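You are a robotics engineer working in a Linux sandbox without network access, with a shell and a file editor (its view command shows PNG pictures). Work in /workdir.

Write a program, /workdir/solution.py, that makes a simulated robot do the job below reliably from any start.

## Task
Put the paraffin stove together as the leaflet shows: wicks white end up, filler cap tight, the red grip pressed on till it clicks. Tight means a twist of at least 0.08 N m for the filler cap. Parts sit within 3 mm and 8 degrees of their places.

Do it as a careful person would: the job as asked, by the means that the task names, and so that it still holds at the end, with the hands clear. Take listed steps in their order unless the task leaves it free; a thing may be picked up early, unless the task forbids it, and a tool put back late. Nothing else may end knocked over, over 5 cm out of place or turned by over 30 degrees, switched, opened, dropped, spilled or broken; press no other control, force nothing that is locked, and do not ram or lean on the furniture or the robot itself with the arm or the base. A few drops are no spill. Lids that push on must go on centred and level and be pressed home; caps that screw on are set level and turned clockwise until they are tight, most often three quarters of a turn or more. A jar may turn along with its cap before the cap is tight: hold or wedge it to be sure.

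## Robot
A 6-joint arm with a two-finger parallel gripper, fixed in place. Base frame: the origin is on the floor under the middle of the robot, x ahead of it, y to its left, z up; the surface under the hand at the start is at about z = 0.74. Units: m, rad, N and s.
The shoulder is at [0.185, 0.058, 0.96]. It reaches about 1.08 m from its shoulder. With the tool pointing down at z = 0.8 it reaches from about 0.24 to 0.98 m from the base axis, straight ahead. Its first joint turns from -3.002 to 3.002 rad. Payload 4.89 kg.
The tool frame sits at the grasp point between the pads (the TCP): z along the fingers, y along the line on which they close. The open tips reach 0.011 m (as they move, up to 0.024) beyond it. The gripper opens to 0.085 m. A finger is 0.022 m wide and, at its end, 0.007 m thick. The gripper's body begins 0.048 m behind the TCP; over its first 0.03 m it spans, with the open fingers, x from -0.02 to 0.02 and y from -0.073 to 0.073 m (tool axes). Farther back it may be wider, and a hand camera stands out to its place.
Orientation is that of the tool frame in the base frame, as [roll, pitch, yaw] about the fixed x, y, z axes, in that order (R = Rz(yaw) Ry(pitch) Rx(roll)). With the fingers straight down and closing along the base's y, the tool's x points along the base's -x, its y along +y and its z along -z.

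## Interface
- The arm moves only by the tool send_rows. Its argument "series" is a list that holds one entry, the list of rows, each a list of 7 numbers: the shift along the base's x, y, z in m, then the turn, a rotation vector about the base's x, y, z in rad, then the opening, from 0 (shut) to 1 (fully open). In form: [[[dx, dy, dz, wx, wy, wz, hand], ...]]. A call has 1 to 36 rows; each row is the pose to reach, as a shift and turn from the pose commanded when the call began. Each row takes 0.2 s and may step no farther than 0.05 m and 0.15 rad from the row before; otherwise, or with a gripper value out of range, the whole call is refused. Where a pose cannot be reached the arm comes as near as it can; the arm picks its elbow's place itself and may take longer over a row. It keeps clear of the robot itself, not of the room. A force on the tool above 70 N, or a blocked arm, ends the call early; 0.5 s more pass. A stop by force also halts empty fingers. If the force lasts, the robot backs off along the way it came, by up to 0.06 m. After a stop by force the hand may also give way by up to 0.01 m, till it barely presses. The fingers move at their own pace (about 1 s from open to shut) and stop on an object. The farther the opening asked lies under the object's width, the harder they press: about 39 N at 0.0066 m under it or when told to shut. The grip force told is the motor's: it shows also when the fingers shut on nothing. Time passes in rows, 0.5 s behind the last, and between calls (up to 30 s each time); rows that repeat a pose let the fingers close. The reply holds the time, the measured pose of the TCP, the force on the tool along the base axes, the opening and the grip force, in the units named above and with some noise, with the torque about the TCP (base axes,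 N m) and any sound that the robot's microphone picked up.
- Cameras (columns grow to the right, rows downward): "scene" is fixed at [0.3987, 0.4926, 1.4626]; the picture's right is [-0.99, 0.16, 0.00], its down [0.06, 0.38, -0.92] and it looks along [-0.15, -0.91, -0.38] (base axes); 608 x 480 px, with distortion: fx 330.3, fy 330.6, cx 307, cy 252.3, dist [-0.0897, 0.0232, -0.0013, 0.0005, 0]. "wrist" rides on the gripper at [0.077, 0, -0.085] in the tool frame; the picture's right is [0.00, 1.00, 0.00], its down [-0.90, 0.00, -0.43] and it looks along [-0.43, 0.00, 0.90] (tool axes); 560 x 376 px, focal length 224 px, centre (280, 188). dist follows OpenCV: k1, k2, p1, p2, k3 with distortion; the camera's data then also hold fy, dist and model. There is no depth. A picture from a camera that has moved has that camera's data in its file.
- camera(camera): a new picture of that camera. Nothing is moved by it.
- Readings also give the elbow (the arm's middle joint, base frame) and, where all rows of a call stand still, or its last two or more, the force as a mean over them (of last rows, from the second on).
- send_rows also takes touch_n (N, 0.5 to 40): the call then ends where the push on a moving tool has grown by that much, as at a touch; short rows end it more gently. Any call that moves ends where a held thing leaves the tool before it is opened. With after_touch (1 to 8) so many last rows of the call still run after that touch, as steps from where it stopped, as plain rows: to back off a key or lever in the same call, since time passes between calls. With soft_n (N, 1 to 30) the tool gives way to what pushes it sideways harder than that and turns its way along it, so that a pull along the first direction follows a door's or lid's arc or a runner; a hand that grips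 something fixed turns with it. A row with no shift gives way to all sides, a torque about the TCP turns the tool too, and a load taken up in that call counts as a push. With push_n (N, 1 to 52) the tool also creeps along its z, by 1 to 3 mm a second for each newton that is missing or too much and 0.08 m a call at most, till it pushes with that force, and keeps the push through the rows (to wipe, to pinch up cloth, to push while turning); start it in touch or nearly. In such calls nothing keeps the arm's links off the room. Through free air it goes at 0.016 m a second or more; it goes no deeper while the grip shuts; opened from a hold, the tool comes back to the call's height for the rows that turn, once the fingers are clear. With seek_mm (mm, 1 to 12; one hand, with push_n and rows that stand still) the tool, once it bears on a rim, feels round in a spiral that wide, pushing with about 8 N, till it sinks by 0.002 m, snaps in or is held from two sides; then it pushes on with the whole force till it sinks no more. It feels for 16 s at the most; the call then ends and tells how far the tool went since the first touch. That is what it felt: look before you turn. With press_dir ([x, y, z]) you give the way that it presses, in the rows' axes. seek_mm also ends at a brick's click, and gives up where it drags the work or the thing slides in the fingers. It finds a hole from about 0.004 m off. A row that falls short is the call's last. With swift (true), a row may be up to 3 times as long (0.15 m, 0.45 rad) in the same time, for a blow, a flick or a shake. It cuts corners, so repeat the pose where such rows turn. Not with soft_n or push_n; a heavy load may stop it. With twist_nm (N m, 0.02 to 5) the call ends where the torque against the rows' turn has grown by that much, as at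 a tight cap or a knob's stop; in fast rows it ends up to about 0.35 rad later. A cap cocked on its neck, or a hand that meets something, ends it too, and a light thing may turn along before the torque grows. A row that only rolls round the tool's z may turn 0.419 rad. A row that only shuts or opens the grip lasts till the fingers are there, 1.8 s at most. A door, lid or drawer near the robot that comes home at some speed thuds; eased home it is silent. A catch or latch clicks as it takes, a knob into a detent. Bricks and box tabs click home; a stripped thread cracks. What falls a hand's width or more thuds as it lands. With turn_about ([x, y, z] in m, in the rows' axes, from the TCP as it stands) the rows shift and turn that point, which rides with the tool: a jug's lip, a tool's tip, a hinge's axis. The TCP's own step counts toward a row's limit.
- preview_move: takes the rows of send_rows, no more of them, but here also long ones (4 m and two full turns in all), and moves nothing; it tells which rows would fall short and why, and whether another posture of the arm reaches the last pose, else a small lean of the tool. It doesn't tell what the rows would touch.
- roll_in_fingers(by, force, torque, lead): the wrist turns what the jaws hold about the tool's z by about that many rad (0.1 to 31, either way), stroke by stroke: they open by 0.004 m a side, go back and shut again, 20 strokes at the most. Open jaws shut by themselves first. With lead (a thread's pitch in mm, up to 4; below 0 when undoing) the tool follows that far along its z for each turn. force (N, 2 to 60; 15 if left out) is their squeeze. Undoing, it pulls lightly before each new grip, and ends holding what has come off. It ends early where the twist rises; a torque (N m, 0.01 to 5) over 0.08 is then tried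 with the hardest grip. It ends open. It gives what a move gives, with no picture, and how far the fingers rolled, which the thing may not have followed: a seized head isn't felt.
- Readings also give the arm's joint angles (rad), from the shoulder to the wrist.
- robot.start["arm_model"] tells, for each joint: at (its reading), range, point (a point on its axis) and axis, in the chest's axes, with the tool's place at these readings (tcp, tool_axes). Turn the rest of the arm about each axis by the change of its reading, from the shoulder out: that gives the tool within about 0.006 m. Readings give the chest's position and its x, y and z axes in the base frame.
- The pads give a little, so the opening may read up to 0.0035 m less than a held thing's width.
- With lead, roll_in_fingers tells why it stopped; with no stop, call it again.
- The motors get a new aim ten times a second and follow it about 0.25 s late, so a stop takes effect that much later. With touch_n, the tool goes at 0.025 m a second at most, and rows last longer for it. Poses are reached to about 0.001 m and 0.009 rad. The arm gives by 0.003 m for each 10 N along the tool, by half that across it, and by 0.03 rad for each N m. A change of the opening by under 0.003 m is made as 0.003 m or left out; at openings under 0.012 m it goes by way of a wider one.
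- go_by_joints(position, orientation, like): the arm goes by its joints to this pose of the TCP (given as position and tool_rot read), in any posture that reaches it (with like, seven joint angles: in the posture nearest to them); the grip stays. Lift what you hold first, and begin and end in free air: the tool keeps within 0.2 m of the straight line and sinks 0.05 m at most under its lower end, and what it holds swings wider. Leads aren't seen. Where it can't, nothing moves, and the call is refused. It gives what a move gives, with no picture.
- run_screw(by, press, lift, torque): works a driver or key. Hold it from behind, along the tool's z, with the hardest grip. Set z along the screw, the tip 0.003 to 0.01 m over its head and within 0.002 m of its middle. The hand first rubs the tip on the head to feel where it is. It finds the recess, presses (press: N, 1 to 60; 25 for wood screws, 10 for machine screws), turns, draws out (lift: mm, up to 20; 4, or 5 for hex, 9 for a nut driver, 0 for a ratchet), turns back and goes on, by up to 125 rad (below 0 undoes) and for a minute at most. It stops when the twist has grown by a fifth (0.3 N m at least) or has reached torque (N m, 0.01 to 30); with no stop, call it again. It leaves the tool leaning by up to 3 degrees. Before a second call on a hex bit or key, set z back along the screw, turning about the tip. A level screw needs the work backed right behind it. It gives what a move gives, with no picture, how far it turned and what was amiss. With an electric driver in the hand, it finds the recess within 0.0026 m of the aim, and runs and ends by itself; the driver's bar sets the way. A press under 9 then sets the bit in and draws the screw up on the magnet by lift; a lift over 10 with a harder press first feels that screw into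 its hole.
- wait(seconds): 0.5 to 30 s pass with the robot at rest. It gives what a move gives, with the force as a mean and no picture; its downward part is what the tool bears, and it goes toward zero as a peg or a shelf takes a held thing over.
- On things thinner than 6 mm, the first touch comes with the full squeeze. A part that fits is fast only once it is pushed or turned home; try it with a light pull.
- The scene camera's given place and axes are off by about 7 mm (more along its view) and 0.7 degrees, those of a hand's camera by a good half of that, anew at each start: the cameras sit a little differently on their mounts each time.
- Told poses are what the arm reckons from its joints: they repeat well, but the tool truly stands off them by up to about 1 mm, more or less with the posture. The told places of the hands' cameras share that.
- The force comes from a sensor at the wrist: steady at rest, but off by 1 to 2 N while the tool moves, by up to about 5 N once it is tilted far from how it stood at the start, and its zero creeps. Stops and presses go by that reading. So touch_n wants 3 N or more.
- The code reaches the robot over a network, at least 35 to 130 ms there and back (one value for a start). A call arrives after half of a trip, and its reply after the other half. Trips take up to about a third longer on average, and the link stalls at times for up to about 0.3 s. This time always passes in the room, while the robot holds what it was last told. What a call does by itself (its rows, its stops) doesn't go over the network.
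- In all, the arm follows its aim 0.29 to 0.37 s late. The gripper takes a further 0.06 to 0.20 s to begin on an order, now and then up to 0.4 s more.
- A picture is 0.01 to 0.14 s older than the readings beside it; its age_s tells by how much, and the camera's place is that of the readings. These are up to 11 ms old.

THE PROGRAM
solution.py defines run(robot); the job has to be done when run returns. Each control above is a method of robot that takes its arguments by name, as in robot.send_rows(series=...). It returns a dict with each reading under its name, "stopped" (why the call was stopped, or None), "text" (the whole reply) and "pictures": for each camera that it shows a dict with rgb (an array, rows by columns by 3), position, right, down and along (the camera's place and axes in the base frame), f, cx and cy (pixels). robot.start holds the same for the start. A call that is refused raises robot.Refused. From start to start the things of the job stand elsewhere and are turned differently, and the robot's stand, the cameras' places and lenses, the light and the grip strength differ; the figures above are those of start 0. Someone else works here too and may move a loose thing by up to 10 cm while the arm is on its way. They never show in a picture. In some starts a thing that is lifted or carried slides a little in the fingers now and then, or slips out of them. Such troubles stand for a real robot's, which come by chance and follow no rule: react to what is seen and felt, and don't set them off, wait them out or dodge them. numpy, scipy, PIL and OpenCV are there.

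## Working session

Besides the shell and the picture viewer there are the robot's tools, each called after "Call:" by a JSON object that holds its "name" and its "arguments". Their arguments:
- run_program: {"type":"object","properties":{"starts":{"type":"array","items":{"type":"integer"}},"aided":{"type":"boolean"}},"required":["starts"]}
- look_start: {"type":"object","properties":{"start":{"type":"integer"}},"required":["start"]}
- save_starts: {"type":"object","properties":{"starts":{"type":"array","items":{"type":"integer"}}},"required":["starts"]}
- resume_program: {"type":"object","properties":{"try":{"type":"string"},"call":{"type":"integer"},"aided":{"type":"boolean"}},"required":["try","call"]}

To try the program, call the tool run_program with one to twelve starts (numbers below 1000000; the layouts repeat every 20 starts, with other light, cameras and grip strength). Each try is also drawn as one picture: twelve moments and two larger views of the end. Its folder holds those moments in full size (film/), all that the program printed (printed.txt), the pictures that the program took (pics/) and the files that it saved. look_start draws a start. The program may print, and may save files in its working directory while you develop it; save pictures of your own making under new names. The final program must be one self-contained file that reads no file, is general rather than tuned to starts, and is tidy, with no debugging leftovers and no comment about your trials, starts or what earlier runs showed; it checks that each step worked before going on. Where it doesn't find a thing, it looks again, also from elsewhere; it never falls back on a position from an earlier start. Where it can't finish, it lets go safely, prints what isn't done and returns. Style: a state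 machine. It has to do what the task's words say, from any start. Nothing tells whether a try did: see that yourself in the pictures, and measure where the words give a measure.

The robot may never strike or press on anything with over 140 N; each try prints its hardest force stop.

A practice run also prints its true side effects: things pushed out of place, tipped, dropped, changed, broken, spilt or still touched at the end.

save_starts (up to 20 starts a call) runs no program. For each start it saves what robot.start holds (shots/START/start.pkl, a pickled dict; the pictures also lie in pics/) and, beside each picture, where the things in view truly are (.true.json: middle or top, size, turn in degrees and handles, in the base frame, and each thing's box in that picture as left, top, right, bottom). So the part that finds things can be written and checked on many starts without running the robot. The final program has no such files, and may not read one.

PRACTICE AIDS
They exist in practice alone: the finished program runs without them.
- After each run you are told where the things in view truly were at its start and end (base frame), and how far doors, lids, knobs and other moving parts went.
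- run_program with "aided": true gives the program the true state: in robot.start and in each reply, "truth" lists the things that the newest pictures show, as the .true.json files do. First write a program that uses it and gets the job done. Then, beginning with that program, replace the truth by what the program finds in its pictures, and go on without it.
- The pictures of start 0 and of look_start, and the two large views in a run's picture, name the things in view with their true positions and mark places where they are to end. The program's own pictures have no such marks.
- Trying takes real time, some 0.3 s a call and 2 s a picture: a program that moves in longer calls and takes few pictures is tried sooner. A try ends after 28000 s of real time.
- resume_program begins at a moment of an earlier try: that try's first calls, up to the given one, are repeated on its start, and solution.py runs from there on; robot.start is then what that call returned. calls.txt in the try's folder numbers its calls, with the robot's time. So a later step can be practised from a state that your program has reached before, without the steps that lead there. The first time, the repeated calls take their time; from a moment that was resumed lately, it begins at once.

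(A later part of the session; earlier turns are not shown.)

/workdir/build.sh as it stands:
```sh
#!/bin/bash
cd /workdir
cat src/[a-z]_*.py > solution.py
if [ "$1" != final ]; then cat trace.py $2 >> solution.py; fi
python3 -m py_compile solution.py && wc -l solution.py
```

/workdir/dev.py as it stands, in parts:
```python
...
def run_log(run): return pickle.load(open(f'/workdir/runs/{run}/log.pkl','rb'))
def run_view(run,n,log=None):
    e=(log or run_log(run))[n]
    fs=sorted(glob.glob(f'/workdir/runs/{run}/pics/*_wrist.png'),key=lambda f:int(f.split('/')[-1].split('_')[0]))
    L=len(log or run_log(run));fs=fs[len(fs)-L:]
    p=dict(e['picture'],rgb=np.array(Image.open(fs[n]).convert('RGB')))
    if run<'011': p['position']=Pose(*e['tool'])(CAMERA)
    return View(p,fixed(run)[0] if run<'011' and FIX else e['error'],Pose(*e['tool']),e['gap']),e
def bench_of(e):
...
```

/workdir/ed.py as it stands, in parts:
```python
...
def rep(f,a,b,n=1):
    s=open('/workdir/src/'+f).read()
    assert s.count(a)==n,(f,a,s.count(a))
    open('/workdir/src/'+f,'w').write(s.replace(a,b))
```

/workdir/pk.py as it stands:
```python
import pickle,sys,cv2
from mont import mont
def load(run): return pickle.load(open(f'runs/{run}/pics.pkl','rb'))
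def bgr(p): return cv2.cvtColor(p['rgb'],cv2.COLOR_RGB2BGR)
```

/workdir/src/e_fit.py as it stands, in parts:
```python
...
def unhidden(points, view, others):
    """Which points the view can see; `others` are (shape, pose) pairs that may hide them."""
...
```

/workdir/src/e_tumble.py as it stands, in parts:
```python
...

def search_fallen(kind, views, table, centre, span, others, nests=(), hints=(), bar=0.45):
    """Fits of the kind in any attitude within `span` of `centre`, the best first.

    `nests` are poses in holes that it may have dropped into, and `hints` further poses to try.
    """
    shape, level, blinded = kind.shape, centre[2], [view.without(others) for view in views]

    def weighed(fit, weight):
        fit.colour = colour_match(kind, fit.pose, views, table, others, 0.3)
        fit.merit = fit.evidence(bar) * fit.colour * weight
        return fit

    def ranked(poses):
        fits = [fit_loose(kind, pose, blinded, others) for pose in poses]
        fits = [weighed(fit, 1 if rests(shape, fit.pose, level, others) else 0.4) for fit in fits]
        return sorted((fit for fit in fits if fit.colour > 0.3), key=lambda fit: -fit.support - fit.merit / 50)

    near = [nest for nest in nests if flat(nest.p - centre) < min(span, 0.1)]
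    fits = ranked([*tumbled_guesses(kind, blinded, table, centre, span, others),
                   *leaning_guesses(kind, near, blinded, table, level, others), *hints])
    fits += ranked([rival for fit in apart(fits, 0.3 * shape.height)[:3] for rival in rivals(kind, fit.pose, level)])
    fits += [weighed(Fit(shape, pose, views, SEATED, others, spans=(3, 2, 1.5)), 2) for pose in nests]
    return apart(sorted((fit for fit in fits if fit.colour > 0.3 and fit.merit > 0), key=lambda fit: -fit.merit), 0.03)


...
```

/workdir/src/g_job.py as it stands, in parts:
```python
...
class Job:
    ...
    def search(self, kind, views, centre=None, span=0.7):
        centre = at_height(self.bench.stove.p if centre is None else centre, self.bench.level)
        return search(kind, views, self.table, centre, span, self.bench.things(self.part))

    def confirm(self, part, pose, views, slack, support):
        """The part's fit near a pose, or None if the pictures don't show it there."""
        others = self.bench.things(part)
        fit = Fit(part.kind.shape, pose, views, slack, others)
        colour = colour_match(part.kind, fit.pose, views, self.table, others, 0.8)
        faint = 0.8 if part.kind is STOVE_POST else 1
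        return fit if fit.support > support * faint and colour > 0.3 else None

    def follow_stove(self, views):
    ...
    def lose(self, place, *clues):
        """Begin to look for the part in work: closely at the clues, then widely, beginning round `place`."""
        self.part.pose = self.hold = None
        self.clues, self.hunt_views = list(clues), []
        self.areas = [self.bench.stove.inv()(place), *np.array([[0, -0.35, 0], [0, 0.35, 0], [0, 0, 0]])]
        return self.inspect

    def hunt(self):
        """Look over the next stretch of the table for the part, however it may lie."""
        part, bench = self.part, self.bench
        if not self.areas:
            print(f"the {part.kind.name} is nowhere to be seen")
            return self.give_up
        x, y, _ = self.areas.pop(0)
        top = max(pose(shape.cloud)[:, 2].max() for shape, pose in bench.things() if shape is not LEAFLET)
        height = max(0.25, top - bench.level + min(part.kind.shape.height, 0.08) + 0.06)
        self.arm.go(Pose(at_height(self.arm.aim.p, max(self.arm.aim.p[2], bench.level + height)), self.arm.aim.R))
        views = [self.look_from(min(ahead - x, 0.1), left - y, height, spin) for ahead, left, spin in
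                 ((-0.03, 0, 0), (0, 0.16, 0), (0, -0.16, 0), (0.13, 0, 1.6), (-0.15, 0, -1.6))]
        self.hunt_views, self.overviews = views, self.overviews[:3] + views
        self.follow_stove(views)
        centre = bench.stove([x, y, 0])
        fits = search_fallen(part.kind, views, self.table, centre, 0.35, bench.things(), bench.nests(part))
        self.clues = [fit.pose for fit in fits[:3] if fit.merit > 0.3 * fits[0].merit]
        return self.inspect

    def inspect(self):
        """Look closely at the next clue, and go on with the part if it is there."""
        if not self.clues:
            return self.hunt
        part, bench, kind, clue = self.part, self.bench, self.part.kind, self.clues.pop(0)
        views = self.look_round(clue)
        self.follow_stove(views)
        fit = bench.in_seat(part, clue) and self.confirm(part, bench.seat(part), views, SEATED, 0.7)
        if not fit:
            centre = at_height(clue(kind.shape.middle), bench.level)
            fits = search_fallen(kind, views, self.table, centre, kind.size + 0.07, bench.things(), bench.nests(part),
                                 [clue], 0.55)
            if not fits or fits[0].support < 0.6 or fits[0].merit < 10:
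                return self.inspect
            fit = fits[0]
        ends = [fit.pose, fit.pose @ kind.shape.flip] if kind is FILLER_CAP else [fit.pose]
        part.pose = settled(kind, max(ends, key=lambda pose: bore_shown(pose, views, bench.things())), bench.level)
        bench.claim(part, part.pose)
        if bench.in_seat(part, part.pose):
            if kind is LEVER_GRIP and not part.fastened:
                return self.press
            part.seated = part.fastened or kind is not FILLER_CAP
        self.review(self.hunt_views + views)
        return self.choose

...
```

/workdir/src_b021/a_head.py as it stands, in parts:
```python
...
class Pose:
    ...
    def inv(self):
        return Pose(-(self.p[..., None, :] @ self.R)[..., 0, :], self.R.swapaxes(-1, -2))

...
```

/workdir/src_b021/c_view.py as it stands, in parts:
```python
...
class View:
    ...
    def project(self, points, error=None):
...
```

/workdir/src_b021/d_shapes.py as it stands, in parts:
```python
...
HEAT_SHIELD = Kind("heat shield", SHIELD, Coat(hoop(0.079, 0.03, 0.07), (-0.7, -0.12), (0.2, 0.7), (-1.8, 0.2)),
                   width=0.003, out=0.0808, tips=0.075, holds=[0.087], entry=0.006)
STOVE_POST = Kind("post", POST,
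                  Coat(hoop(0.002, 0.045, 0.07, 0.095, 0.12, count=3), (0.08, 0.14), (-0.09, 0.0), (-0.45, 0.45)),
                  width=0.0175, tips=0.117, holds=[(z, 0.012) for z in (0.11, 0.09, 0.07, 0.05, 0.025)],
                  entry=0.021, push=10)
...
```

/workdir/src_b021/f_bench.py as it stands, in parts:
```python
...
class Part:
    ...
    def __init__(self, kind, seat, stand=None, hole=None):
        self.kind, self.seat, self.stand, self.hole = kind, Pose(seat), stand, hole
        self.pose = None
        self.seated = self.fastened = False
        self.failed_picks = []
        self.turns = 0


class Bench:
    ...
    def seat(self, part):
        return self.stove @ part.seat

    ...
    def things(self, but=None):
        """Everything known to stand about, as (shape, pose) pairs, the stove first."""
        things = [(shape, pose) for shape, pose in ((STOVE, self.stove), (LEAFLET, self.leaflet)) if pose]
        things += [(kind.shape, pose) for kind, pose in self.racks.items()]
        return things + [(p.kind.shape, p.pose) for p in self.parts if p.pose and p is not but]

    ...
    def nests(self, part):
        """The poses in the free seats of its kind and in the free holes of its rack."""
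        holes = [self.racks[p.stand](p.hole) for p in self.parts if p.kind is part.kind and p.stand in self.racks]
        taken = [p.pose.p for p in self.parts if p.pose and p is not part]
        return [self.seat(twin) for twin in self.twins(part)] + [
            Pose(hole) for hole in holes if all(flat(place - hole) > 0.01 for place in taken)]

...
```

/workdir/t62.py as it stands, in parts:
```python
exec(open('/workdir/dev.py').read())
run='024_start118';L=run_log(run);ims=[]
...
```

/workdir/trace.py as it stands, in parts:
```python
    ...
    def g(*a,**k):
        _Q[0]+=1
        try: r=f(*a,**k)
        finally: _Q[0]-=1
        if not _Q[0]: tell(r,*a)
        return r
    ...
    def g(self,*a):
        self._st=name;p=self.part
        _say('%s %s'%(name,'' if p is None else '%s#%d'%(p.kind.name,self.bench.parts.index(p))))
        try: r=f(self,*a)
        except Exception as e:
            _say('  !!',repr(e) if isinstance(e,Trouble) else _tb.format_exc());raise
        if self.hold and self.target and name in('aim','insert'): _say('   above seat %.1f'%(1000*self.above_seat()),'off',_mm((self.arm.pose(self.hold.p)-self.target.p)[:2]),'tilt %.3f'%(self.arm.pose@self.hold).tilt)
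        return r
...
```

```bash
cd /workdir && for d in runs/024_*; do echo "== $d"; awk '/INDUCED MISS/{f=1} f&&/FALLEN|PLAN|!!/{print} f&&/^(approach pot|look_over)/{exit}' $d/trace.txt | sed -E 's/ ; .*//; s/ +/ /g; s/tcp.*//' | cut -c1-120 | head -7; done; echo; awk '/^hunt post#15/{f=1} f' runs/024_start118/trace.txt | grep -E 'FALLEN|PLAN|!!|^take|^look_over|TOUCH|fit POST' | sed -E 's/ ; .*//; s/ +/ /g' | cut -c1-150 | head -64
```

```text
== runs/024_start116
 FALLEN s0.75 m50 c1.00 t0 [529.6 -488.0 871.8] (true [-0.6 -0.0 -0.8] t0)
 PLAN cost 0.7 usual direct slant 0 lean 0 
 PLAN cost 0.5 usual direct slant 0 lean 0 
== runs/024_start117
 FALLEN s0.79 m65 c1.00 t0 [531.1 -417.3 871.1] (true [-0.1 0.3 -0.1] t0)
== runs/024_start118
 FALLEN s0.61 m0 c0.36 t111 [710.8 -637.1 908.9] (true [-11.8 52.1 -37.9] t0)
 FALLEN s0.63 m27 c1.00 t0 [673.6 -417.3 871.9] (true [-0.6 -0.7 -0.9] t0)
 FALLEN s0.69 m36 c1.00 t0 [673.6 -417.6 871.2] (true [-0.6 -0.4 -0.2] t0)
 PLAN cost 0.0 usual direct slant 0 lean 0 
 !! Trouble('the fingers met something on the way to the post')
 FALLEN s0.69 m38 c1.00 t0 [673.4 -417.6 871.2] (true [-0.4 -0.4 -0.2] t0)
== runs/024_start119
 FALLEN s0.75 m57 c1.00 t0 [414.0 -555.4 870.6] (true [-0.0 -0.6 0.4] t0)
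 PLAN cost 0.8 usual direct slant 0 lean 0 
== runs/024_start120
 FALLEN s0.72 m42 c1.00 t0 [607.5 -537.4 870.7] (true [0.5 -0.6 0.3] t0)
 PLAN cost 0.0 usual direct slant 0 lean 0 
 PLAN cost 0.4 usual direct slant 0 lean 0 
 !! Trouble('INDUCED DROP')
 FALLEN s0.86 m85 c0.98 t89 [532.0 -259.3 748.1] (true [-0.0 -0.7 -0.1] t89)
 FALLEN s0.83 m63 c0.90 t89 [531.8 -259.4 748.0] (true [0.2 -0.6 -0.0] t89)
 PLAN cost 4.9 rescue direct slant 29 lean 60 
== runs/024_start121
 FALLEN s0.67 m29 c1.00 t1 [571.4 -574.4 870.9] (true [1.6 0.4 0.1] t0)
 PLAN cost 0.0 usual direct slant 1 lean 0 
 PLAN cost 0.4 usual direct slant 0 lean 0 
 !! Trouble('INDUCED DROP')
 FALLEN s0.75 m102 c1.00 t0 [735.2 -183.7 815.7] (true [-0.2 -0.3 0.3] t0)
 FALLEN s0.79 m122 c1.00 t0 [735.3 -184.3 816.1] (true [-0.3 0.3 -0.1] t0)
 PLAN cost 0.4 usual direct slant 0 lean 0 
== runs/024_start122
 FALLEN s0.88 m59 c0.99 t89 [548.4 -240.1 747.7] (true [0.6 0.1 0.3] t89)
 PLAN cost 4.8 rescue direct slant 39 lean 50 
 PLAN cost 0.4 usual direct slant 0 lean 0 
== runs/024_start123
 FALLEN s0.75 m55 c1.00 t0 [519.1 -378.8 870.7] (true [-0.1 -0.2 0.3] t0)
 PLAN cost 0.4 usual direct slant 0 lean 0 
 PLAN cost 0.6 usual direct slant 0 lean 0 
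 PLAN cost 0.0 usual direct slant 0 lean 0 
 !! Trouble('INDUCED DROP')
 FALLEN s0.68 m71 c1.00 t0 [851.8 -16.7 814.8] (true [-0.8 -0.3 1.2] t0)
 FALLEN s0.81 m130 c1.00 t0 [851.5 -17.0 815.4] (true [-0.5 0.0 0.6] t0)

 FALLEN s0.73 m78 c1.00 t0 [877.4 -183.6 816.0] (true [-0.4 -0.4 -0.0] t0)
 FALLEN s0.70 m73 c1.00 t0 [877.1 -183.5 816.1] (true [-0.1 -0.5 -0.1] t0)
 PLAN cost 0.0 usual direct slant 0 lean 0 tcp [0.0 0.0 141.2]
 fit POST sup 0.60 75 [-0.1 0.5 0.0 0.0 0.0 0.0] 
take post#15
 t1216.5 [674.0 -417.0 935.5] F [0.8, -0.1, 0.4] gap 17.3 TOUCH
 fit POST sup 0.40 77 [0.4 0.3 -0.1 -3.8 3.7 -0.0] 
 fit POST sup 0.21 381 [-0.0 -0.7 -0.5 0.6 3.2 -0.0] 
 FALLEN s0.61 m0 c0.36 t111 [710.8 -637.1 908.9] (true [-11.8 52.1 -37.9] t0)
 FALLEN s0.63 m27 c1.00 t0 [673.6 -417.3 871.9] (true [-0.6 -0.7 -0.9] t0)
 FALLEN s0.69 m36 c1.00 t0 [673.6 -417.6 871.2] (true [-0.6 -0.4 -0.2] t0)
 PLAN cost 0.0 usual direct slant 0 lean 0 tcp [0.0 0.0 141.2]
 fit POST sup 0.60 86 [-0.1 0.1 0.0 0.0 0.0 0.0] 
take post#15
 t1381.8 [673.5 -417.5 945.9] F [0.4, -0.3, 1.4] gap 34.1 TOUCH
 !! Trouble('the fingers met something on the way to the post')
 FALLEN s0.69 m38 c1.00 t0 [673.4 -417.6 871.2] (true [-0.4 -0.4 -0.2] t0)
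look_over post#15
 PLAN cost 0.1 usual direct slant 0 lean 0 tcp [0.0 0.0 141.2]
 fit POST sup 0.57 86 [0.2 0.3 0.0 0.0 0.0 0.0] 
take post#15
 t1451.5 [673.3 -416.8 945.2] F [0.7, -0.2, 1.4] gap 34.1 TOUCH
 !! Trouble('the fingers met something on the way to the post')
 FALLEN s0.64 m22 c1.00 t0 [673.3 -417.4 871.2] (true [-0.3 -0.6 -0.2] t0)
 PLAN cost 0.1 usual direct slant 0 lean 0 tcp [0.0 0.0 141.2]
 fit POST sup 0.77 86 [-0.2 0.0 0.0 0.0 0.0 0.0] 
take post#15
 t1509.0 [673.7 -417.2 945.8] F [1.5, -0.3, 1.4] gap 34.1 TOUCH
 !! Trouble('the fingers met something on the way to the post')
 FALLEN s0.69 m38 c1.00 t0 [673.4 -417.5 871.4] (true [-0.4 -0.5 -0.4] t0)
 PLAN cost 0.2 usual direct slant 0 lean 0 tcp [0.0 0.0 141.2]
 fit POST sup 0.71 86 [-0.5 0.0 0.0 0.0 0.0 0.0] 
take post#15
 t1583.7 [655.0 -413.6 936.1] F [0.3, -0.5, 0.8] gap 17.3 TOUCH
 fit POST sup 0.56 77 [-0.2 0.1 0.3 -0.7 -3.3 0.0] 
 PLAN cost 0.0 usual direct slant 0 lean 0 tcp [0.0 0.0 141.2]
 fit POST sup 0.53 75 [0.1 0.1 0.0 0.0 0.0 0.0] 
take post#16
 !! Trouble('INDUCED DROP')
 FALLEN s0.65 m46 c1.00 t85 [725.9 -286.0 745.9] (true [-10.9 -10.0 2.1] t89)
 FALLEN s0.55 m1 c0.91 t85 [718.6 -294.4 744.0] (true [-3.6 -1.6 4.0] t89)
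 FALLEN s0.77 m52 c1.00 t89 [715.3 -295.8 747.5] (true [-0.3 -0.2 0.5] t89)
 PLAN cost 20.9 rescue aside slant 1 lean 90 tcp [-18.3 0.0 115.0]
take post#16
 t1768.8 [690.3 -324.6 779.9] F [0.7, 0.0, 0.9] gap 28.1 TOUCH
 !! Trouble('the fingers met something on the way to the post')
 FALLEN s0.78 m62 c1.00 t89 [715.3 -296.0 747.8] (true [-0.3 -0.0 0.2] t89)
 PLAN cost 24.0 rescue aside slant 31 lean 120 tcp [22.5 0.0 106.3]
take post#16
 t1827.4 [702.9 -310.6 788.0] F [2.5, -0.5, 3.1] gap 28.1 TOUCH
 !! Trouble('the fingers met something on the way to the post')
 FALLEN s0.76 m51 c1.00 t89 [715.2 -296.1 747.6] (true [-0.2 0.1 0.4] t89)
look_over post#16
 PLAN cost 28.8 rescue aside slant 1 lean 90 tcp [-18.3 0.0 115.0]
take post#16
 t1921.8 [419.3 -660.9 767.3] F [0.3, 0.1, 1.6] gap 11.5 TOUCH
 FALLEN s0.71 m35 c1.00 t89 [398.2 -627.3 747.6] (true [-0.2 0.3 0.4] t89)
 PLAN cost 4.0 rescue direct slant 29 lean 60 tcp [-21.0 0.0 76.3]
take post#16
 t2000.3 [511.7 -524.7 872.6] F [0.1, 2.2, 1.9] gap 11.5 TOUCH
 fit POST sup 0.61 381 [0.4 -0.1 -0.1 -0.7 -0.6 0.0] 
 PLAN cost 0.0 usual direct slant 0 lean 0 tcp [54.0 0.0 28.2]
take pot ring#17
 t2060.1 [588.2 -474.1 963.8] F [0.6, -0.9, -0.7] gap 3.1 TOUCH
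```

```bash
cd /workdir && sed -n '/^class Kind/,$p' src/d_shapes.py; sed -n 1,30p src/a_head.py
```

```text
class Kind:
    """How a kind of thing looks and how it is handled.

    `period` is the turn that maps it onto itself, 0 if it is round. As a rule the pads take it across
    `width`, `out` from its axis, with their tips at the height `tips`; `holds` are all the pairs of height
    and width at which they can. It goes `entry` deep into its seat and is set down with the force `push`.
    """

    def __init__(self, name, shape, *coats, period=0.0, width=0.0, out=0.0, tips=0.0, holds=(), entry=0.0,
                 push=8.0):
        self.name, self.shape, self.coats, self.coat, self.period = name, shape, coats, coats[0], period
        self.width, self.out, self.tips, self.entry, self.push = width, out, tips, entry, push
        self.holds = [hold if isinstance(hold, tuple) else (hold, width) for hold in holds]
        self.tube = len(shape.walls) == 1 and shape.walls[0, 3] > 0
        self.rod = shape.height > 4 * shape.radius
        self.size = max(shape.height / 2, shape.radius)
        self.play = 0.012 if self.rod and width < 0.015 else 0.016


WOOD = (0.2, 0.45), (-0.6, -0.25), (-0.7, 0.4)
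GREY = (0.055, 0.2), (-0.17, -0.02), (-1.5, -0.1)
PAPER = Coat(None, (0.1, 0.25), (-0.25, -0.09), (-0.25, 0.7))
TANK = Kind("stove", STOVE, Coat(hoop(0.113, 0.035, 0.035), (-0.9, -0.15), (-0.7, -0.15), (-1.6, 0.2)), period=TAU)
WICK_STAND = Kind("wick rack", WICK_RACK, Coat(hoop(0.026, 0.018, 0.012), *WOOD), period=np.pi)
POST_STAND = Kind("post rack", POST_RACK, Coat(hoop(0.016, 0.025, 0.012), *WOOD), period=np.pi)
FILLER_CAP = Kind("filler cap", CAP, Coat(hoop(0.009, 0.012), (0.1, 0.6), (-1.8, -0.42), (-1.5, 0.6)),
                  width=0.0335, tips=0.004, holds=[0.005, 0.008, 0.011], entry=0.011, push=6)
LEVER_GRIP = Kind("red grip", GRIP, Coat(hoop(0.005, 0.014), (0.55, 2.0), (-0.4, 0.1), (-2.2, 0.2)),
                  width=0.0218, tips=0.006, holds=[0.007, 0.012, 0.016], entry=0.014, push=14)
STOVE_WICK = Kind("wick", WICK, Coat(hoop(0.002, 0.053), (0.07, 0.22), (-0.25, -0.05), (-0.45, 0.7)),
                  Coat(hoop(0.002, 0.01, 0.023, 0.036, count=2), (0.17, 0.5), (-1.4, -0.4), (-1.4, 0.3)),
                  width=0.0105, tips=0.044, holds=[0.052, 0.046, 0.034, 0.022, 0.01, (0.03, 0.059)], entry=0.035,
                  push=12)
SMALL = Kind("small sleeve", SMALL_SLEEVE, Coat(hoop(0.03, 0.03, 0.06), *GREY),
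             width=0.066, tips=0.048, holds=[0.06], entry=0.006)
FLAME_SPREADER = Kind("flame spreader", SPREADER, Coat(hoop(0.026, 0.008, 0.008), *GREY),
                      width=0.015, tips=0.0115, holds=[0.02, (0.0075, 0.0734)], entry=0.006, push=6)
LARGE = Kind("large sleeve", LARGE_SLEEVE, Coat(hoop(0.058, 0.03, 0.06), *GREY),
             width=0.003, out=0.0594, tips=0.058, holds=[0.07], entry=0.006)
HEAT_SHIELD = Kind("heat shield", SHIELD, Coat(hoop(0.079, 0.03, 0.07), (-0.7, -0.12), (0.2, 0.7), (-1.8, 0.2)),
                   width=0.003, out=0.0808, tips=0.075, holds=[0.087], entry=0.006)
STOVE_POST = Kind("post", POST,
                  Coat(hoop(0.002, 0.045, 0.07, 0.095, 0.12, count=3), (0.08, 0.14), (-0.09, 0.0), (-0.45, 0.45)),
                  width=0.0175, tips=0.117, holds=[(z, 0.012) for z in (0.11, 0.09, 0.07, 0.05, 0.025)],
                  entry=0.021, push=10)
POT_RING = Kind("pot ring", RING, Coat(hoop(0.085, 0.002, 0.002), (0.04, 0.3), (-0.2, 0.02), (-2.5, -0.8)),
                period=TAU / 3, width=0.002, out=0.054, tips=0.004, holds=[0.013, (0.0035, 0.0214)],
                entry=0.012)
"""Assemble the paraffin stove in the leaflet's order, guided by the wrist camera and by touch."""
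from functools import lru_cache

import cv2
import numpy as np
from scipy.ndimage import binary_dilation
from scipy.spatial.transform import Rotation

UP = np.array([0.0, 0.0, 1.0])
TAU = 2 * np.pi
TABLE = 0.74


class Trouble(Exception):
    """A step did not go as planned; the text says what was seen or felt."""


# ---------------------------------------------------------------- geometry

def unit(v):
    return v / np.maximum(np.linalg.norm(v, axis=-1, keepdims=True), 1e-12)


def wrap(angle, period=TAU):
    return (angle + period / 2) % period - period / 2


def turn(vector):
    return Rotation.from_rotvec(vector).as_matrix()
```

```bash
cd /workdir && python3 - <<'EOF'
from ed import rep
rep('f_bench.py','''        self.turns = 0
''','''        self.turns = 0
        self.strictness = 1.0  # the share of the usual support that pictures of it have to give
''')
rep('g_job.py','''        faint = 0.8 if part.kind is STOVE_POST else 1
        return fit if fit.support > support * faint and colour > 0.3 else None
''','''        faint = 0.8 if part.kind in (STOVE_POST, HEAT_SHIELD) else 1
        return fit if fit.support > support * min(faint, part.strictness) and colour > 0.3 else None
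''')
rep('g_job.py','''        """Look over the next stretch of the table for the part, however it may lie."""
        part, bench = self.part, self.bench
        if not self.areas:
''','''        """Look over the next stretch of the table for the part, however it may lie.

        If it shows nowhere, the pictures may be too soft: it is looked for once more, asking less of them.
        """
        part, bench = self.part, self.bench
        if not self.areas and part.strictness == 1:
            part.strictness = 0.8
            return self.lose(bench.stove.p, bench.seat(part))
        if not self.areas:
''')
rep('g_job.py','''        fits = search_fallen(part.kind, views, self.table, centre, 0.35, bench.things(), bench.nests(part))
''','''        fits = search_fallen(part.kind, views, self.table, centre, 0.35, bench.things(), bench.nests(part), [],
                             0.45 * part.strictness)
''')
rep('g_job.py','''                                 [clue], 0.55)
            if not fits or fits[0].support < 0.6 or fits[0].merit < 10:
''','''                                 [clue], 0.55 * part.strictness)
            if not fits or fits[0].support < 0.6 * part.strictness or fits[0].merit < 10:
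''')
rep('e_tumble.py','''others, nests=(), hints=(), bar=0.45):''','''others, nests, hints, bar):''')
rep('e_tumble.py','''    `nests` are poses in holes that it may have dropped into, and `hints` further poses to try.
''','''    `nests` are poses in holes that it may have dropped into, `hints` are further poses to try, and `bar`
    is the support that counts neither for a fit nor against it.
''')
EOF
cat > t64.py <<'EOF'
import glob,cv2,numpy as np,re,os
R={}
for d in glob.glob('runs/0[12]*_start*'):
    fs=sorted(glob.glob(d+'/pics/*_wrist.png'),key=lambda f:int(f.split('/')[-1].split('_')[0]))
    if len(fs)<30: continue
    s=[];g=[]
    for f in fs[3:7]:
        im=cv2.GaussianBlur(cv2.imread(f,0).astype('f4'),(0,0),.6)
        G=lambda x:np.hypot(*np.gradient(x))
        s.append(np.percentile(G(im),99.7)/np.percentile(G(cv2.GaussianBlur(im,(0,0),2)),99.7));g.append(im.mean())
    t=d+'/trace.txt';c=re.search(r'camera sup ([\d.]+)',open(t).read()) if os.path.exists(t) else None
    R[int(d.split('start')[1])]=(round(float(np.mean(s)),2),int(np.mean(g)),c and c[1])
L=sorted(R.items(),key=lambda kv:kv[1][0]);print(len(L),L[:14],L[len(L)//2],L[-1],R[56],R[71])
print(sorted(R.items(),key=lambda kv:kv[1][1])[:6])
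EOF
python3 t64.py
```

```text
95 [(37, (1.83, 109, None)), (71, (1.84, 120, '0.75')), (114, (1.86, 121, None)), (86, (1.87, 124, None)), (93, (1.88, 105, None)), (30, (1.91, 95, None)), (118, (1.93, 104, '0.78')), (29, (1.95, 111, None)), (59, (1.96, 97, '0.83')), (42, (1.97, 102, None)), (55, (1.98, 104, '0.80')), (43, (1.98, 107, None)), (66, (1.98, 134, '0.81')), (46, (1.98, 133, None))] (106, (2.35, 132, None)) (41, (2.88, 106, None)) (2.54, 94, '0.70') (1.84, 120, '0.75')
[(44, (2.44, 83, None)), (78, (2.58, 83, '0.91')), (101, (2.31, 84, None)), (99, (2.21, 85, None)), (49, (2.03, 87, None)), (97, (2.69, 87, None))]
```

```bash
cd /workdir && ./build.sh dev y3.py && python3 -m pyflakes solution.py 2>/dev/null | head
```

```text
2162 solution.py
```

Call:
{"name": "run_program", "arguments": {"starts": [37,71,114,93,30,118], "aided": true}}

```text
start 37: the program ran to its end; ended at 3020 s after 942 calls; force stops 0; side effects: none; picture: runs/025_start37/film.png
truly, at the start (base frame, m): stove wick middle [0.606, -0.217, 0.77], turned -135.0 degrees; stove wick middle [0.585, -0.238, 0.77], turned -135.0 degrees; stove wick middle [0.564, -0.26, 0.77], turned -135.0 degrees; stove wick middle [0.542, -0.281, 0.77], turned -135.0 degrees; stove wick middle [0.582, -0.193, 0.77], turned -135.0 degrees; stove wick middle [0.561, -0.214, 0.77], turned -135.0 degrees; stove wick middle [0.54, -0.235, 0.77], turned -135.0 degrees; stove wick middle [0.518, -0.257, 0.77], turned -135.0 degrees; small pierced sleeve middle [0.27, -0.587, 0.777], turned -147.0 degrees; large pierced sleeve middle [0.241, -0.929, 0.78], turned -11.0 degrees; heat shield middle [0.386, -0.777, 0.789], turned -123.0 degrees; flame spreader middle [0.146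, -0.671, 0.753], turned -144.0 degrees; stove post middle [0.71, -0.158, 0.816], turned -135.0 degrees; stove post middle [0.735, -0.184, 0.816], turned -135.0 degrees; stove post middle [0.761, -0.209, 0.816], turned -135.0 degrees; pot ring middle [0.739, -0.39, 0.75], turned 132.0 degrees
truly, at the end (base frame, m): stove wick middle [0.513, -0.657, 0.746], turned -141.0 degrees; stove wick middle [0.502, -0.471, 0.824], turned 150.0 degrees; small pierced sleeve middle [0.485, -0.513, 0.867], turned -119.0 degrees; large pierced sleeve middle [0.485, -0.513, 0.87], turned 63.0 degrees; heat shield middle [0.484, -0.512, 0.879], turned -123.0 degrees; flame spreader middle [0.484, -0.512, 0.911], turned -104.0 degrees; stove post middle [0.385, -0.539, 0.871], turned -105.0 degrees; stove post middle [0.511, -0.413, 0.871], turned 130.0 degrees; pot ring middle [0.475, -0.516, 0.945], turned 105.0 degrees; filler cap middle [0.449, -0.645, 0.805], turned -163.0 degrees; lever grip middle [0.389, -0.417, 0.82], turned -179.0 degrees; stove tank middle [0.469, -0.51, 0.788], turned -135.0 degrees
carry: INDUCED DROP
carry: INDUCED DROP
the wick is nowhere to be seen
carry: INDUCED DROP
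carry: INDUCED DROP
carry: INDUCED DROP
carry: INDUCED DROP
The stove is put together.

start 71: the program ran to its end; ended at 1407 s after 535 calls; force stops 0; side effects: none; picture: runs/025_start71/film.png
truly, at the start (base frame, m): stove wick middle [0.783, -0.111, 0.77], turned -135.0 degrees; stove wick middle [0.762, -0.132, 0.77], turned -135.0 degrees; stove wick middle [0.74, -0.154, 0.77], turned -135.0 degrees; stove wick middle [0.719, -0.175, 0.77], turned -135.0 degrees; stove wick middle [0.759, -0.087, 0.77], turned -135.0 degrees; stove wick middle [0.737, -0.108, 0.77], turned -135.0 degrees; stove wick middle [0.716, -0.13, 0.77], turned -135.0 degrees; stove wick middle [0.695, -0.151, 0.77], turned -135.0 degrees; small pierced sleeve middle [0.527, -0.561, 0.777], turned -131.0 degrees; large pierced sleeve middle [0.255, -0.712, 0.78], turned 135.0 degrees; heat shield middle [0.597, -0.74, 0.789], turned -133.0 degrees; flame spreader middle [0.422, -0.507, 0.753], turned 127.0 degrees; stove post middle [0.887, -0.053, 0.816], turned -135.0 degrees; stove post middle [0.912, -0.078, 0.816], turned -135.0 degrees; stove post middle [0.938, -0.103, 0.816], turned -135.0 degrees; pot ring middle [0.899, -0.285, 0.75], turned -123.0 degrees
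truly, at the end (base frame, m): stove wick middle [0.678, -0.448, 0.824], turned -150.0 degrees; stove wick middle [0.678, -0.365, 0.824], turned 114.0 degrees; small pierced sleeve middle [0.662, -0.407, 0.867], turned -116.0 degrees; large pierced sleeve middle [0.662, -0.407, 0.87], turned -164.0 degrees; heat shield middle [0.661, -0.407, 0.879], turned -66.0 degrees; flame spreader middle [0.662, -0.408, 0.911], turned 157.0 degrees; stove post middle [0.562, -0.433, 0.871], turned -120.0 degrees; stove post middle [0.688, -0.307, 0.871], turned 135.0 degrees; pot ring middle [0.669, -0.414, 0.945], turned -135.0 degrees; filler cap middle [0.626, -0.539, 0.805], turned -16.0 degrees; lever grip middle [0.566, -0.311, 0.82], turned -143.0 degrees; stove tank middle [0.646, -0.404, 0.788], turned -135.0 degrees
the red grip is not where it was
the red grip is not where it was
carry: INDUCED DROP
lift: the wick has left the fingers
carry: INDUCED DROP
carry: INDUCED DROP
lift: the post has left the fingers
carry: INDUCED DROP
The stove is put together.

start 114: the program ran to its end; ended at 1598 s after 616 calls; force stops 0; side effects: none; picture: runs/025_start114/film.png
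truly, at the start (base frame, m): stove wick middle [0.641, -0.252, 0.77], turned -135.0 degrees; stove wick middle [0.62, -0.274, 0.77], turned -135.0 degrees; stove wick middle [0.599, -0.295, 0.77], turned -135.0 degrees; stove wick middle [0.578, -0.316, 0.77], turned -135.0 degrees; stove wick middle [0.617, -0.228, 0.77], turned -135.0 degrees; stove wick middle [0.596, -0.25, 0.77], turned -135.0 degrees; stove wick middle [0.575, -0.271, 0.77], turned -135.0 degrees; stove wick middle [0.554, -0.292, 0.77], turned -135.0 degrees; small pierced sleeve middle [0.319, -0.612, 0.777], turned -141.0 degrees; large pierced sleeve middle [0.253, -0.947, 0.78], turned 58.0 degrees; heat shield middle [0.409, -0.817, 0.789], turned -136.0 degrees; flame spreader middle [0.207, -0.679, 0.753], turned -123.0 degrees; stove post middle [0.745, -0.194, 0.816], turned -135.0 degrees; stove post middle [0.771, -0.219, 0.816], turned -135.0 degrees; stove post middle [0.796, -0.245, 0.816], turned -135.0 degrees; pot ring middle [0.796, -0.452, 0.75], turned 133.0 degrees
truly, at the end (base frame, m): stove wick middle [0.537, -0.59, 0.824], turned -150.0 degrees; stove wick middle [0.478, -0.531, 0.824], turned 165.0 degrees; stove wick middle [0.537, -0.506, 0.824], turned 150.0 degrees; small pierced sleeve middle [0.52, -0.548, 0.867], turned -126.0 degrees; large pierced sleeve middle [0.52, -0.548, 0.87], turned 58.0 degrees; heat shield middle [0.52, -0.548, 0.879], turned -121.0 degrees; flame spreader middle [0.521, -0.549, 0.911], turned -98.0 degrees; stove post middle [0.42, -0.575, 0.871], turned 18.0 degrees; stove post middle [0.546, -0.448, 0.871], turned 135.0 degrees; stove post middle [0.592, -0.621, 0.871], turned -165.0 degrees; pot ring middle [0.51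, -0.55, 0.945], turned 105.0 degrees; filler cap middle [0.484, -0.68, 0.805], turned -156.0 degrees; lever grip middle [0.424, -0.453, 0.82], turned -27.0 degrees; stove tank middle [0.504, -0.545, 0.788], turned -135.0 degrees
carry: INDUCED DROP
carry: INDUCED DROP
carry: INDUCED DROP
carry: INDUCED DROP
carry: INDUCED DROP
carry: INDUCED DROP
insert: the post doesn't go into its seat
The stove is put together.

start 93: the program ran to its end; ended at 3470 s after 1296 calls; force stops 0; side effects: ps leg0 on the floor; picture: runs/025_start93/film.png
truly, at the start (base frame, m): stove wick middle [0.712, -0.253, 0.77], turned -135.0 degrees; stove wick middle [0.691, -0.274, 0.77], turned -135.0 degrees; stove wick middle [0.67, -0.295, 0.77], turned -135.0 degrees; stove wick middle [0.648, -0.316, 0.77], turned -135.0 degrees; stove wick middle [0.688, -0.229, 0.77], turned -135.0 degrees; stove wick middle [0.667, -0.25, 0.77], turned -135.0 degrees; stove wick middle [0.646, -0.271, 0.77], turned -135.0 degrees; stove wick middle [0.624, -0.292, 0.77], turned -135.0 degrees; small pierced sleeve middle [0.42, -0.645, 0.777], turned -142.0 degrees; large pierced sleeve middle [0.217, -0.846, 0.78], turned 24.0 degrees; heat shield middle [0.487, -0.81, 0.789], turned -132.0 degrees; flame spreader middle [0.272, -0.66, 0.753], turned -121.0 degrees; stove post middle [0.816, -0.194, 0.816], turned -135.0 degrees; stove post middle [0.841, -0.219, 0.816], turned -135.0 degrees; stove post middle [0.867, -0.245, 0.816], turned -135.0 degrees; pot ring middle [0.814, -0.416, 0.75], turned -145.0 degrees
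truly, at the end (base frame, m): stove wick middle [0.621, -0.521, 0.835], turned -137.0 degrees; small pierced sleeve middle [0.591, -0.546, 0.867], turned -126.0 degrees; large pierced sleeve middle [0.59, -0.546, 0.871], turned -57.0 degrees; heat shield middle [0.591, -0.546, 0.879], turned -86.0 degrees; flame spreader middle [0.591, -0.546, 0.911], turned -101.0 degrees; stove post middle [0.465, 0.388, 0.008], turned -174.0 degrees; stove post middle [0.617, -0.446, 0.871], turned 124.0 degrees; stove post middle [0.492, -0.573, 0.871], turned -79.0 degrees; pot ring middle [0.599, -0.553, 0.942], turned -135.0 degrees; filler cap middle [0.556, -0.677, 0.805], turned 71.0 degrees; lever grip middle [0.495, -0.45, 0.82], turned 90.0 degrees; stove tank middle [0.576, -0.542, 0.788], turned -135.0 degrees
carry: INDUCED DROP
carry: INDUCED DROP
carry: INDUCED DROP
carry: stopped in row 11: the held thing left the tool; the commanded pose is now the measured one
insert: the wick doesn't go into its seat
take: the fingers met something on the way to the wick
take: the fingers met something on the way to the wick
take: the fingers met something on the way to the wick
take: the fingers met something on the way to the wick
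lift: the wick has left the fingers
take: the fingers met something on the way to the wick
take: the fingers shut to 0.0000 m, which is not the wick
take: the fingers met something on the way to the wick
take: the fingers met something on the way to the wick
take: the fingers met something on the way to the wick
take: the fingers met something on the way to the wick
take: the fingers met something on the way to the wick
carry: INDUCED DROP
carry: INDUCED DROP
carry: INDUCED DROP
The stove is put together.

start 30: the program ran to its end; ended at 2680 s after 821 calls; force stops 0; side effects: ps leg0 on the floor; picture: runs/025_start30/film.png
truly, at the start (base frame, m): stove wick middle [0.712, -0.111, 0.77], turned -135.0 degrees; stove wick middle [0.691, -0.132, 0.77], turned -135.0 degrees; stove wick middle [0.67, -0.154, 0.77], turned -135.0 degrees; stove wick middle [0.648, -0.175, 0.77], turned -135.0 degrees; stove wick middle [0.688, -0.087, 0.77], turned -135.0 degrees; stove wick middle [0.667, -0.108, 0.77], turned -135.0 degrees; stove wick middle [0.646, -0.13, 0.77], turned -135.0 degrees; stove wick middle [0.624, -0.151, 0.77], turned -135.0 degrees; small pierced sleeve middle [0.695, -0.554, 0.777], turned 116.0 degrees; large pierced sleeve middle [0.23, -0.667, 0.78], turned 35.0 degrees; heat shield middle [0.482, -0.666, 0.789], turned -135.0 degrees; flame spreader middle [0.293, -0.462, 0.753], turned -168.0 degrees; stove post middle [0.816, -0.052, 0.816], turned -135.0 degrees; stove post middle [0.841, -0.078, 0.816], turned -135.0 degrees; stove post middle [0.867, -0.103, 0.816], turned -135.0 degrees; pot ring middle [0.859, -0.315, 0.75], turned -50.0 degrees
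truly, at the end (base frame, m): stove wick middle [0.608, -0.366, 0.824], turned 165.0 degrees; small pierced sleeve middle [0.591, -0.407, 0.867], turned 116.0 degrees; large pierced sleeve middle [0.591, -0.408, 0.87], turned 94.0 degrees; heat shield middle [0.591, -0.407, 0.879], turned -119.0 degrees; flame spreader middle [0.59, -0.408, 0.911], turned -149.0 degrees; stove post middle [0.317, 0.003, 0.008], turned 106.0 degrees; stove post middle [0.617, -0.307, 0.871], turned 131.0 degrees; pot ring middle [0.594, -0.397, 0.943], turned -15.0 degrees; filler cap middle [0.555, -0.539, 0.805], turned 42.0 degrees; lever grip middle [0.495, -0.312, 0.82], turned -164.0 degrees; stove tank middle [0.575, -0.404, 0.788], turned -135.0 degrees
carry: INDUCED DROP
carry: INDUCED DROP
carry: INDUCED DROP
carry: stopped in row 13: the held thing left the tool; the commanded pose is now the measured one
carry: INDUCED DROP
carry: INDUCED DROP
carry: INDUCED DROP
the post is nowhere to be seen
the pot ring is not where it was
carry: stopped in row 7: the held thing left the tool; the commanded pose is now the measured one
The stove is put together.

start 118: the program ran to its end; ended at 1437 s after 574 calls; force stops 0; side effects: none; picture: runs/025_start118/film.png
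truly, at the start (base frame, m): stove wick middle [0.747, -0.217, 0.77], turned -135.0 degrees; stove wick middle [0.726, -0.238, 0.77], turned -135.0 degrees; stove wick middle [0.705, -0.26, 0.77], turned -135.0 degrees; stove wick middle [0.684, -0.281, 0.77], turned -135.0 degrees; stove wick middle [0.723, -0.193, 0.77], turned -135.0 degrees; stove wick middle [0.702, -0.214, 0.77], turned -135.0 degrees; stove wick middle [0.681, -0.235, 0.77], turned -135.0 degrees; stove wick middle [0.66, -0.257, 0.77], turned -135.0 degrees; small pierced sleeve middle [0.498, -0.665, 0.777], turned -32.0 degrees; large pierced sleeve middle [0.218, -0.775, 0.78], turned -165.0 degrees; heat shield middle [0.469, -0.872, 0.789], turned 123.0 degrees; flame spreader middle [0.364, -0.699, 0.753], turned 96.0 degrees; stove post middle [0.851, -0.158, 0.816], turned -135.0 degrees; stove post middle [0.877, -0.184, 0.816], turned -135.0 degrees; stove post middle [0.902, -0.209, 0.816], turned -135.0 degrees; pot ring middle [0.91, -0.424, 0.75], turned 143.0 degrees
truly, at the end (base frame, m): stove wick middle [0.643, -0.471, 0.824], turned 150.0 degrees; small pierced sleeve middle [0.626, -0.512, 0.867], turned -17.0 degrees; large pierced sleeve middle [0.626, -0.512, 0.87], turned -119.0 degrees; heat shield middle [0.625, -0.512, 0.879], turned -161.0 degrees; flame spreader middle [0.626, -0.512, 0.911], turned 109.0 degrees; stove post middle [0.653, -0.413, 0.871], turned 135.0 degrees; stove post middle [0.526, -0.539, 0.871], turned -29.0 degrees; pot ring middle [0.634, -0.521, 0.945], turned -135.0 degrees; filler cap middle [0.591, -0.644, 0.805], turned -132.0 degrees; lever grip middle [0.53, -0.417, 0.82], turned -6.0 degrees; stove tank middle [0.61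, -0.509, 0.788], turned -135.0 degrees
carry: INDUCED DROP
carry: INDUCED DROP
carry: INDUCED DROP
carry: INDUCED DROP
carry: INDUCED DROP
take: the fingers met something on the way to the post
carry: INDUCED DROP
The stove is put together.
```

```bash
cd /workdir && awk '/^hunt wick/{f=1} f&&/^hunt|^inspect|FALLEN|pic /{print} /SKIPPED/{exit}' runs/025_start37/trace.txt | sed -E 's/ +/ /g; s/\(true \[([^]]*)\] t[0-9]*\)/T(\1)/g; s/\.[0-9]([] )])/\1/g' | awk '/pic/{p=$2;next} /^hunt|^insp/{s=$1;next} {print s,p,substr($0,8,150)}' | head -24; cat > t65.py <<'EOF'
exec(open('/workdir/dev.py').read())
run='025_start37';L=run_log(run);P=np.array([0.513,-0.657,0.746]);ims=[]
for e in L:
    if e['state']=='hunt' and len(ims)<10:
        v,_=run_view(run,e['n'],L);b=bench_of(e);c=v.project(P);ok=unhidden(P[None],v,b.things())[0]
        if ok:
            im=cv2.resize(cv2.getRectSubPix(v.picture['rgb'][...,::-1].copy(),(80,80),tuple(map(float,c))),None,fx=3,fy=3,interpolation=cv2.INTER_CUBIC);cv2.putText(im,str(e['n']),(4,18),0,.6,(0,0,255),2);ims.append(im)
print(b.stove.inv()(P));ims+=[ims[0]*0]*(10-len(ims))
cv2.imwrite('v/a.png',np.vstack([np.hstack(ims[:5]),np.hstack(ims[5:])]))
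EOF
python3 t65.py
```

```text
hunt 36  s0.48 m8 c1.00 t11 [802 -549 771] T(-289 -107 -25) ; s0.56 m6 c0.71 t106 [523 -264 761] T(-5 7 9) ; s0.39 m3 c0.52 t0 [525 -529 823] T(-82 -0 0)
inspect 41  s0.56 m0 c0.33 t0 [502 -554 822] T(-59 24 1)
inspect 46  
inspect 51  
hunt 56  s0.49 m3 c0.68 t55 [547 -233 783] T(-7 -1 -13) ; s0.44 m1 c1.00 t7 [815 -539 775] T(-302 -117 -29) ; s0.47 m1 c0.70 t112 [527 -262 761] T(-9 5 8)
inspect 61  
inspect 66  s0.70 m1 c0.39 t0 [468 -553 821] T(-25 23 2) ; s0.60 m0 c0.34 t0 [502 -554 822] T(-59 24 2)
hunt 71  s0.40 m0 c0.90 t0 [466 -470 824] T(-23 -25 -0)
inspect 76  
hunt 81  s0.67 m5 c0.85 t139 [721 -201 762] T(-115 -15 7) ; s0.66 m3 c0.99 t86 [777 -199 741] T(-171 -17 28) ; s0.61 m1 c0.67 t131 [747 -229 784] T(-141 12 -1
inspect 86  
inspect 91  
inspect 96  s0.44 m1 c0.54 t0 [501 -470 825] T(-58 -25 -1) ; s0.45 m1 c0.75 t11 [461 -476 862] T(-18 -19 -38)
hunt 101  s0.50 m11 c0.96 t93 [746 -218 774] T(-140 1 -4) ; s0.54 m8 c0.81 t153 [702 -192 763] T(-96 -24 6) ; s0.52 m6 c0.62 t135 [515 -274 759] T(2 17 10)
inspect 106  
inspect 111  
inspect 116  
hunt 121  s0.43 m9 c0.98 t9 [816 -538 775] T(-303 -118 -29) ; s0.47 m8 c0.67 t47 [569 -209 781] T(-8 -4 -11) ; s0.46 m7 c0.67 t110 [593 -200 763] T(-11 7 6)
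inspect 126  s0.41 m0 c1.00 t10 [809 -549 765] T(-296 -107 -19)
inspect 131  s0.49 m3 c0.35 t95 [580 -201 764] T(1 8 5)
inspect 136  
hunt 141  s0.41 m4 c1.00 t0 [501 -554 825] T(-58 24 -1) ; s0.31 m2 c1.00 t0 [525 -529 824] T(-82 -0 -0) ; s0.37 m2 c0.73 t7 [177 -473 772] T(265 -22 51)
inspect 146  s0.47 m1 c0.31 t45 [464 -477 861] T(-21 -18 -37)
inspect 151  s0.47 m3 c1.00 t11 [440 -456 864] T(2 -39 -40) ; s0.49 m2 c0.44 t85 [489 -469 836] T(-46 -26 -12)
[-0.1221  0.0815  0.0058]
```

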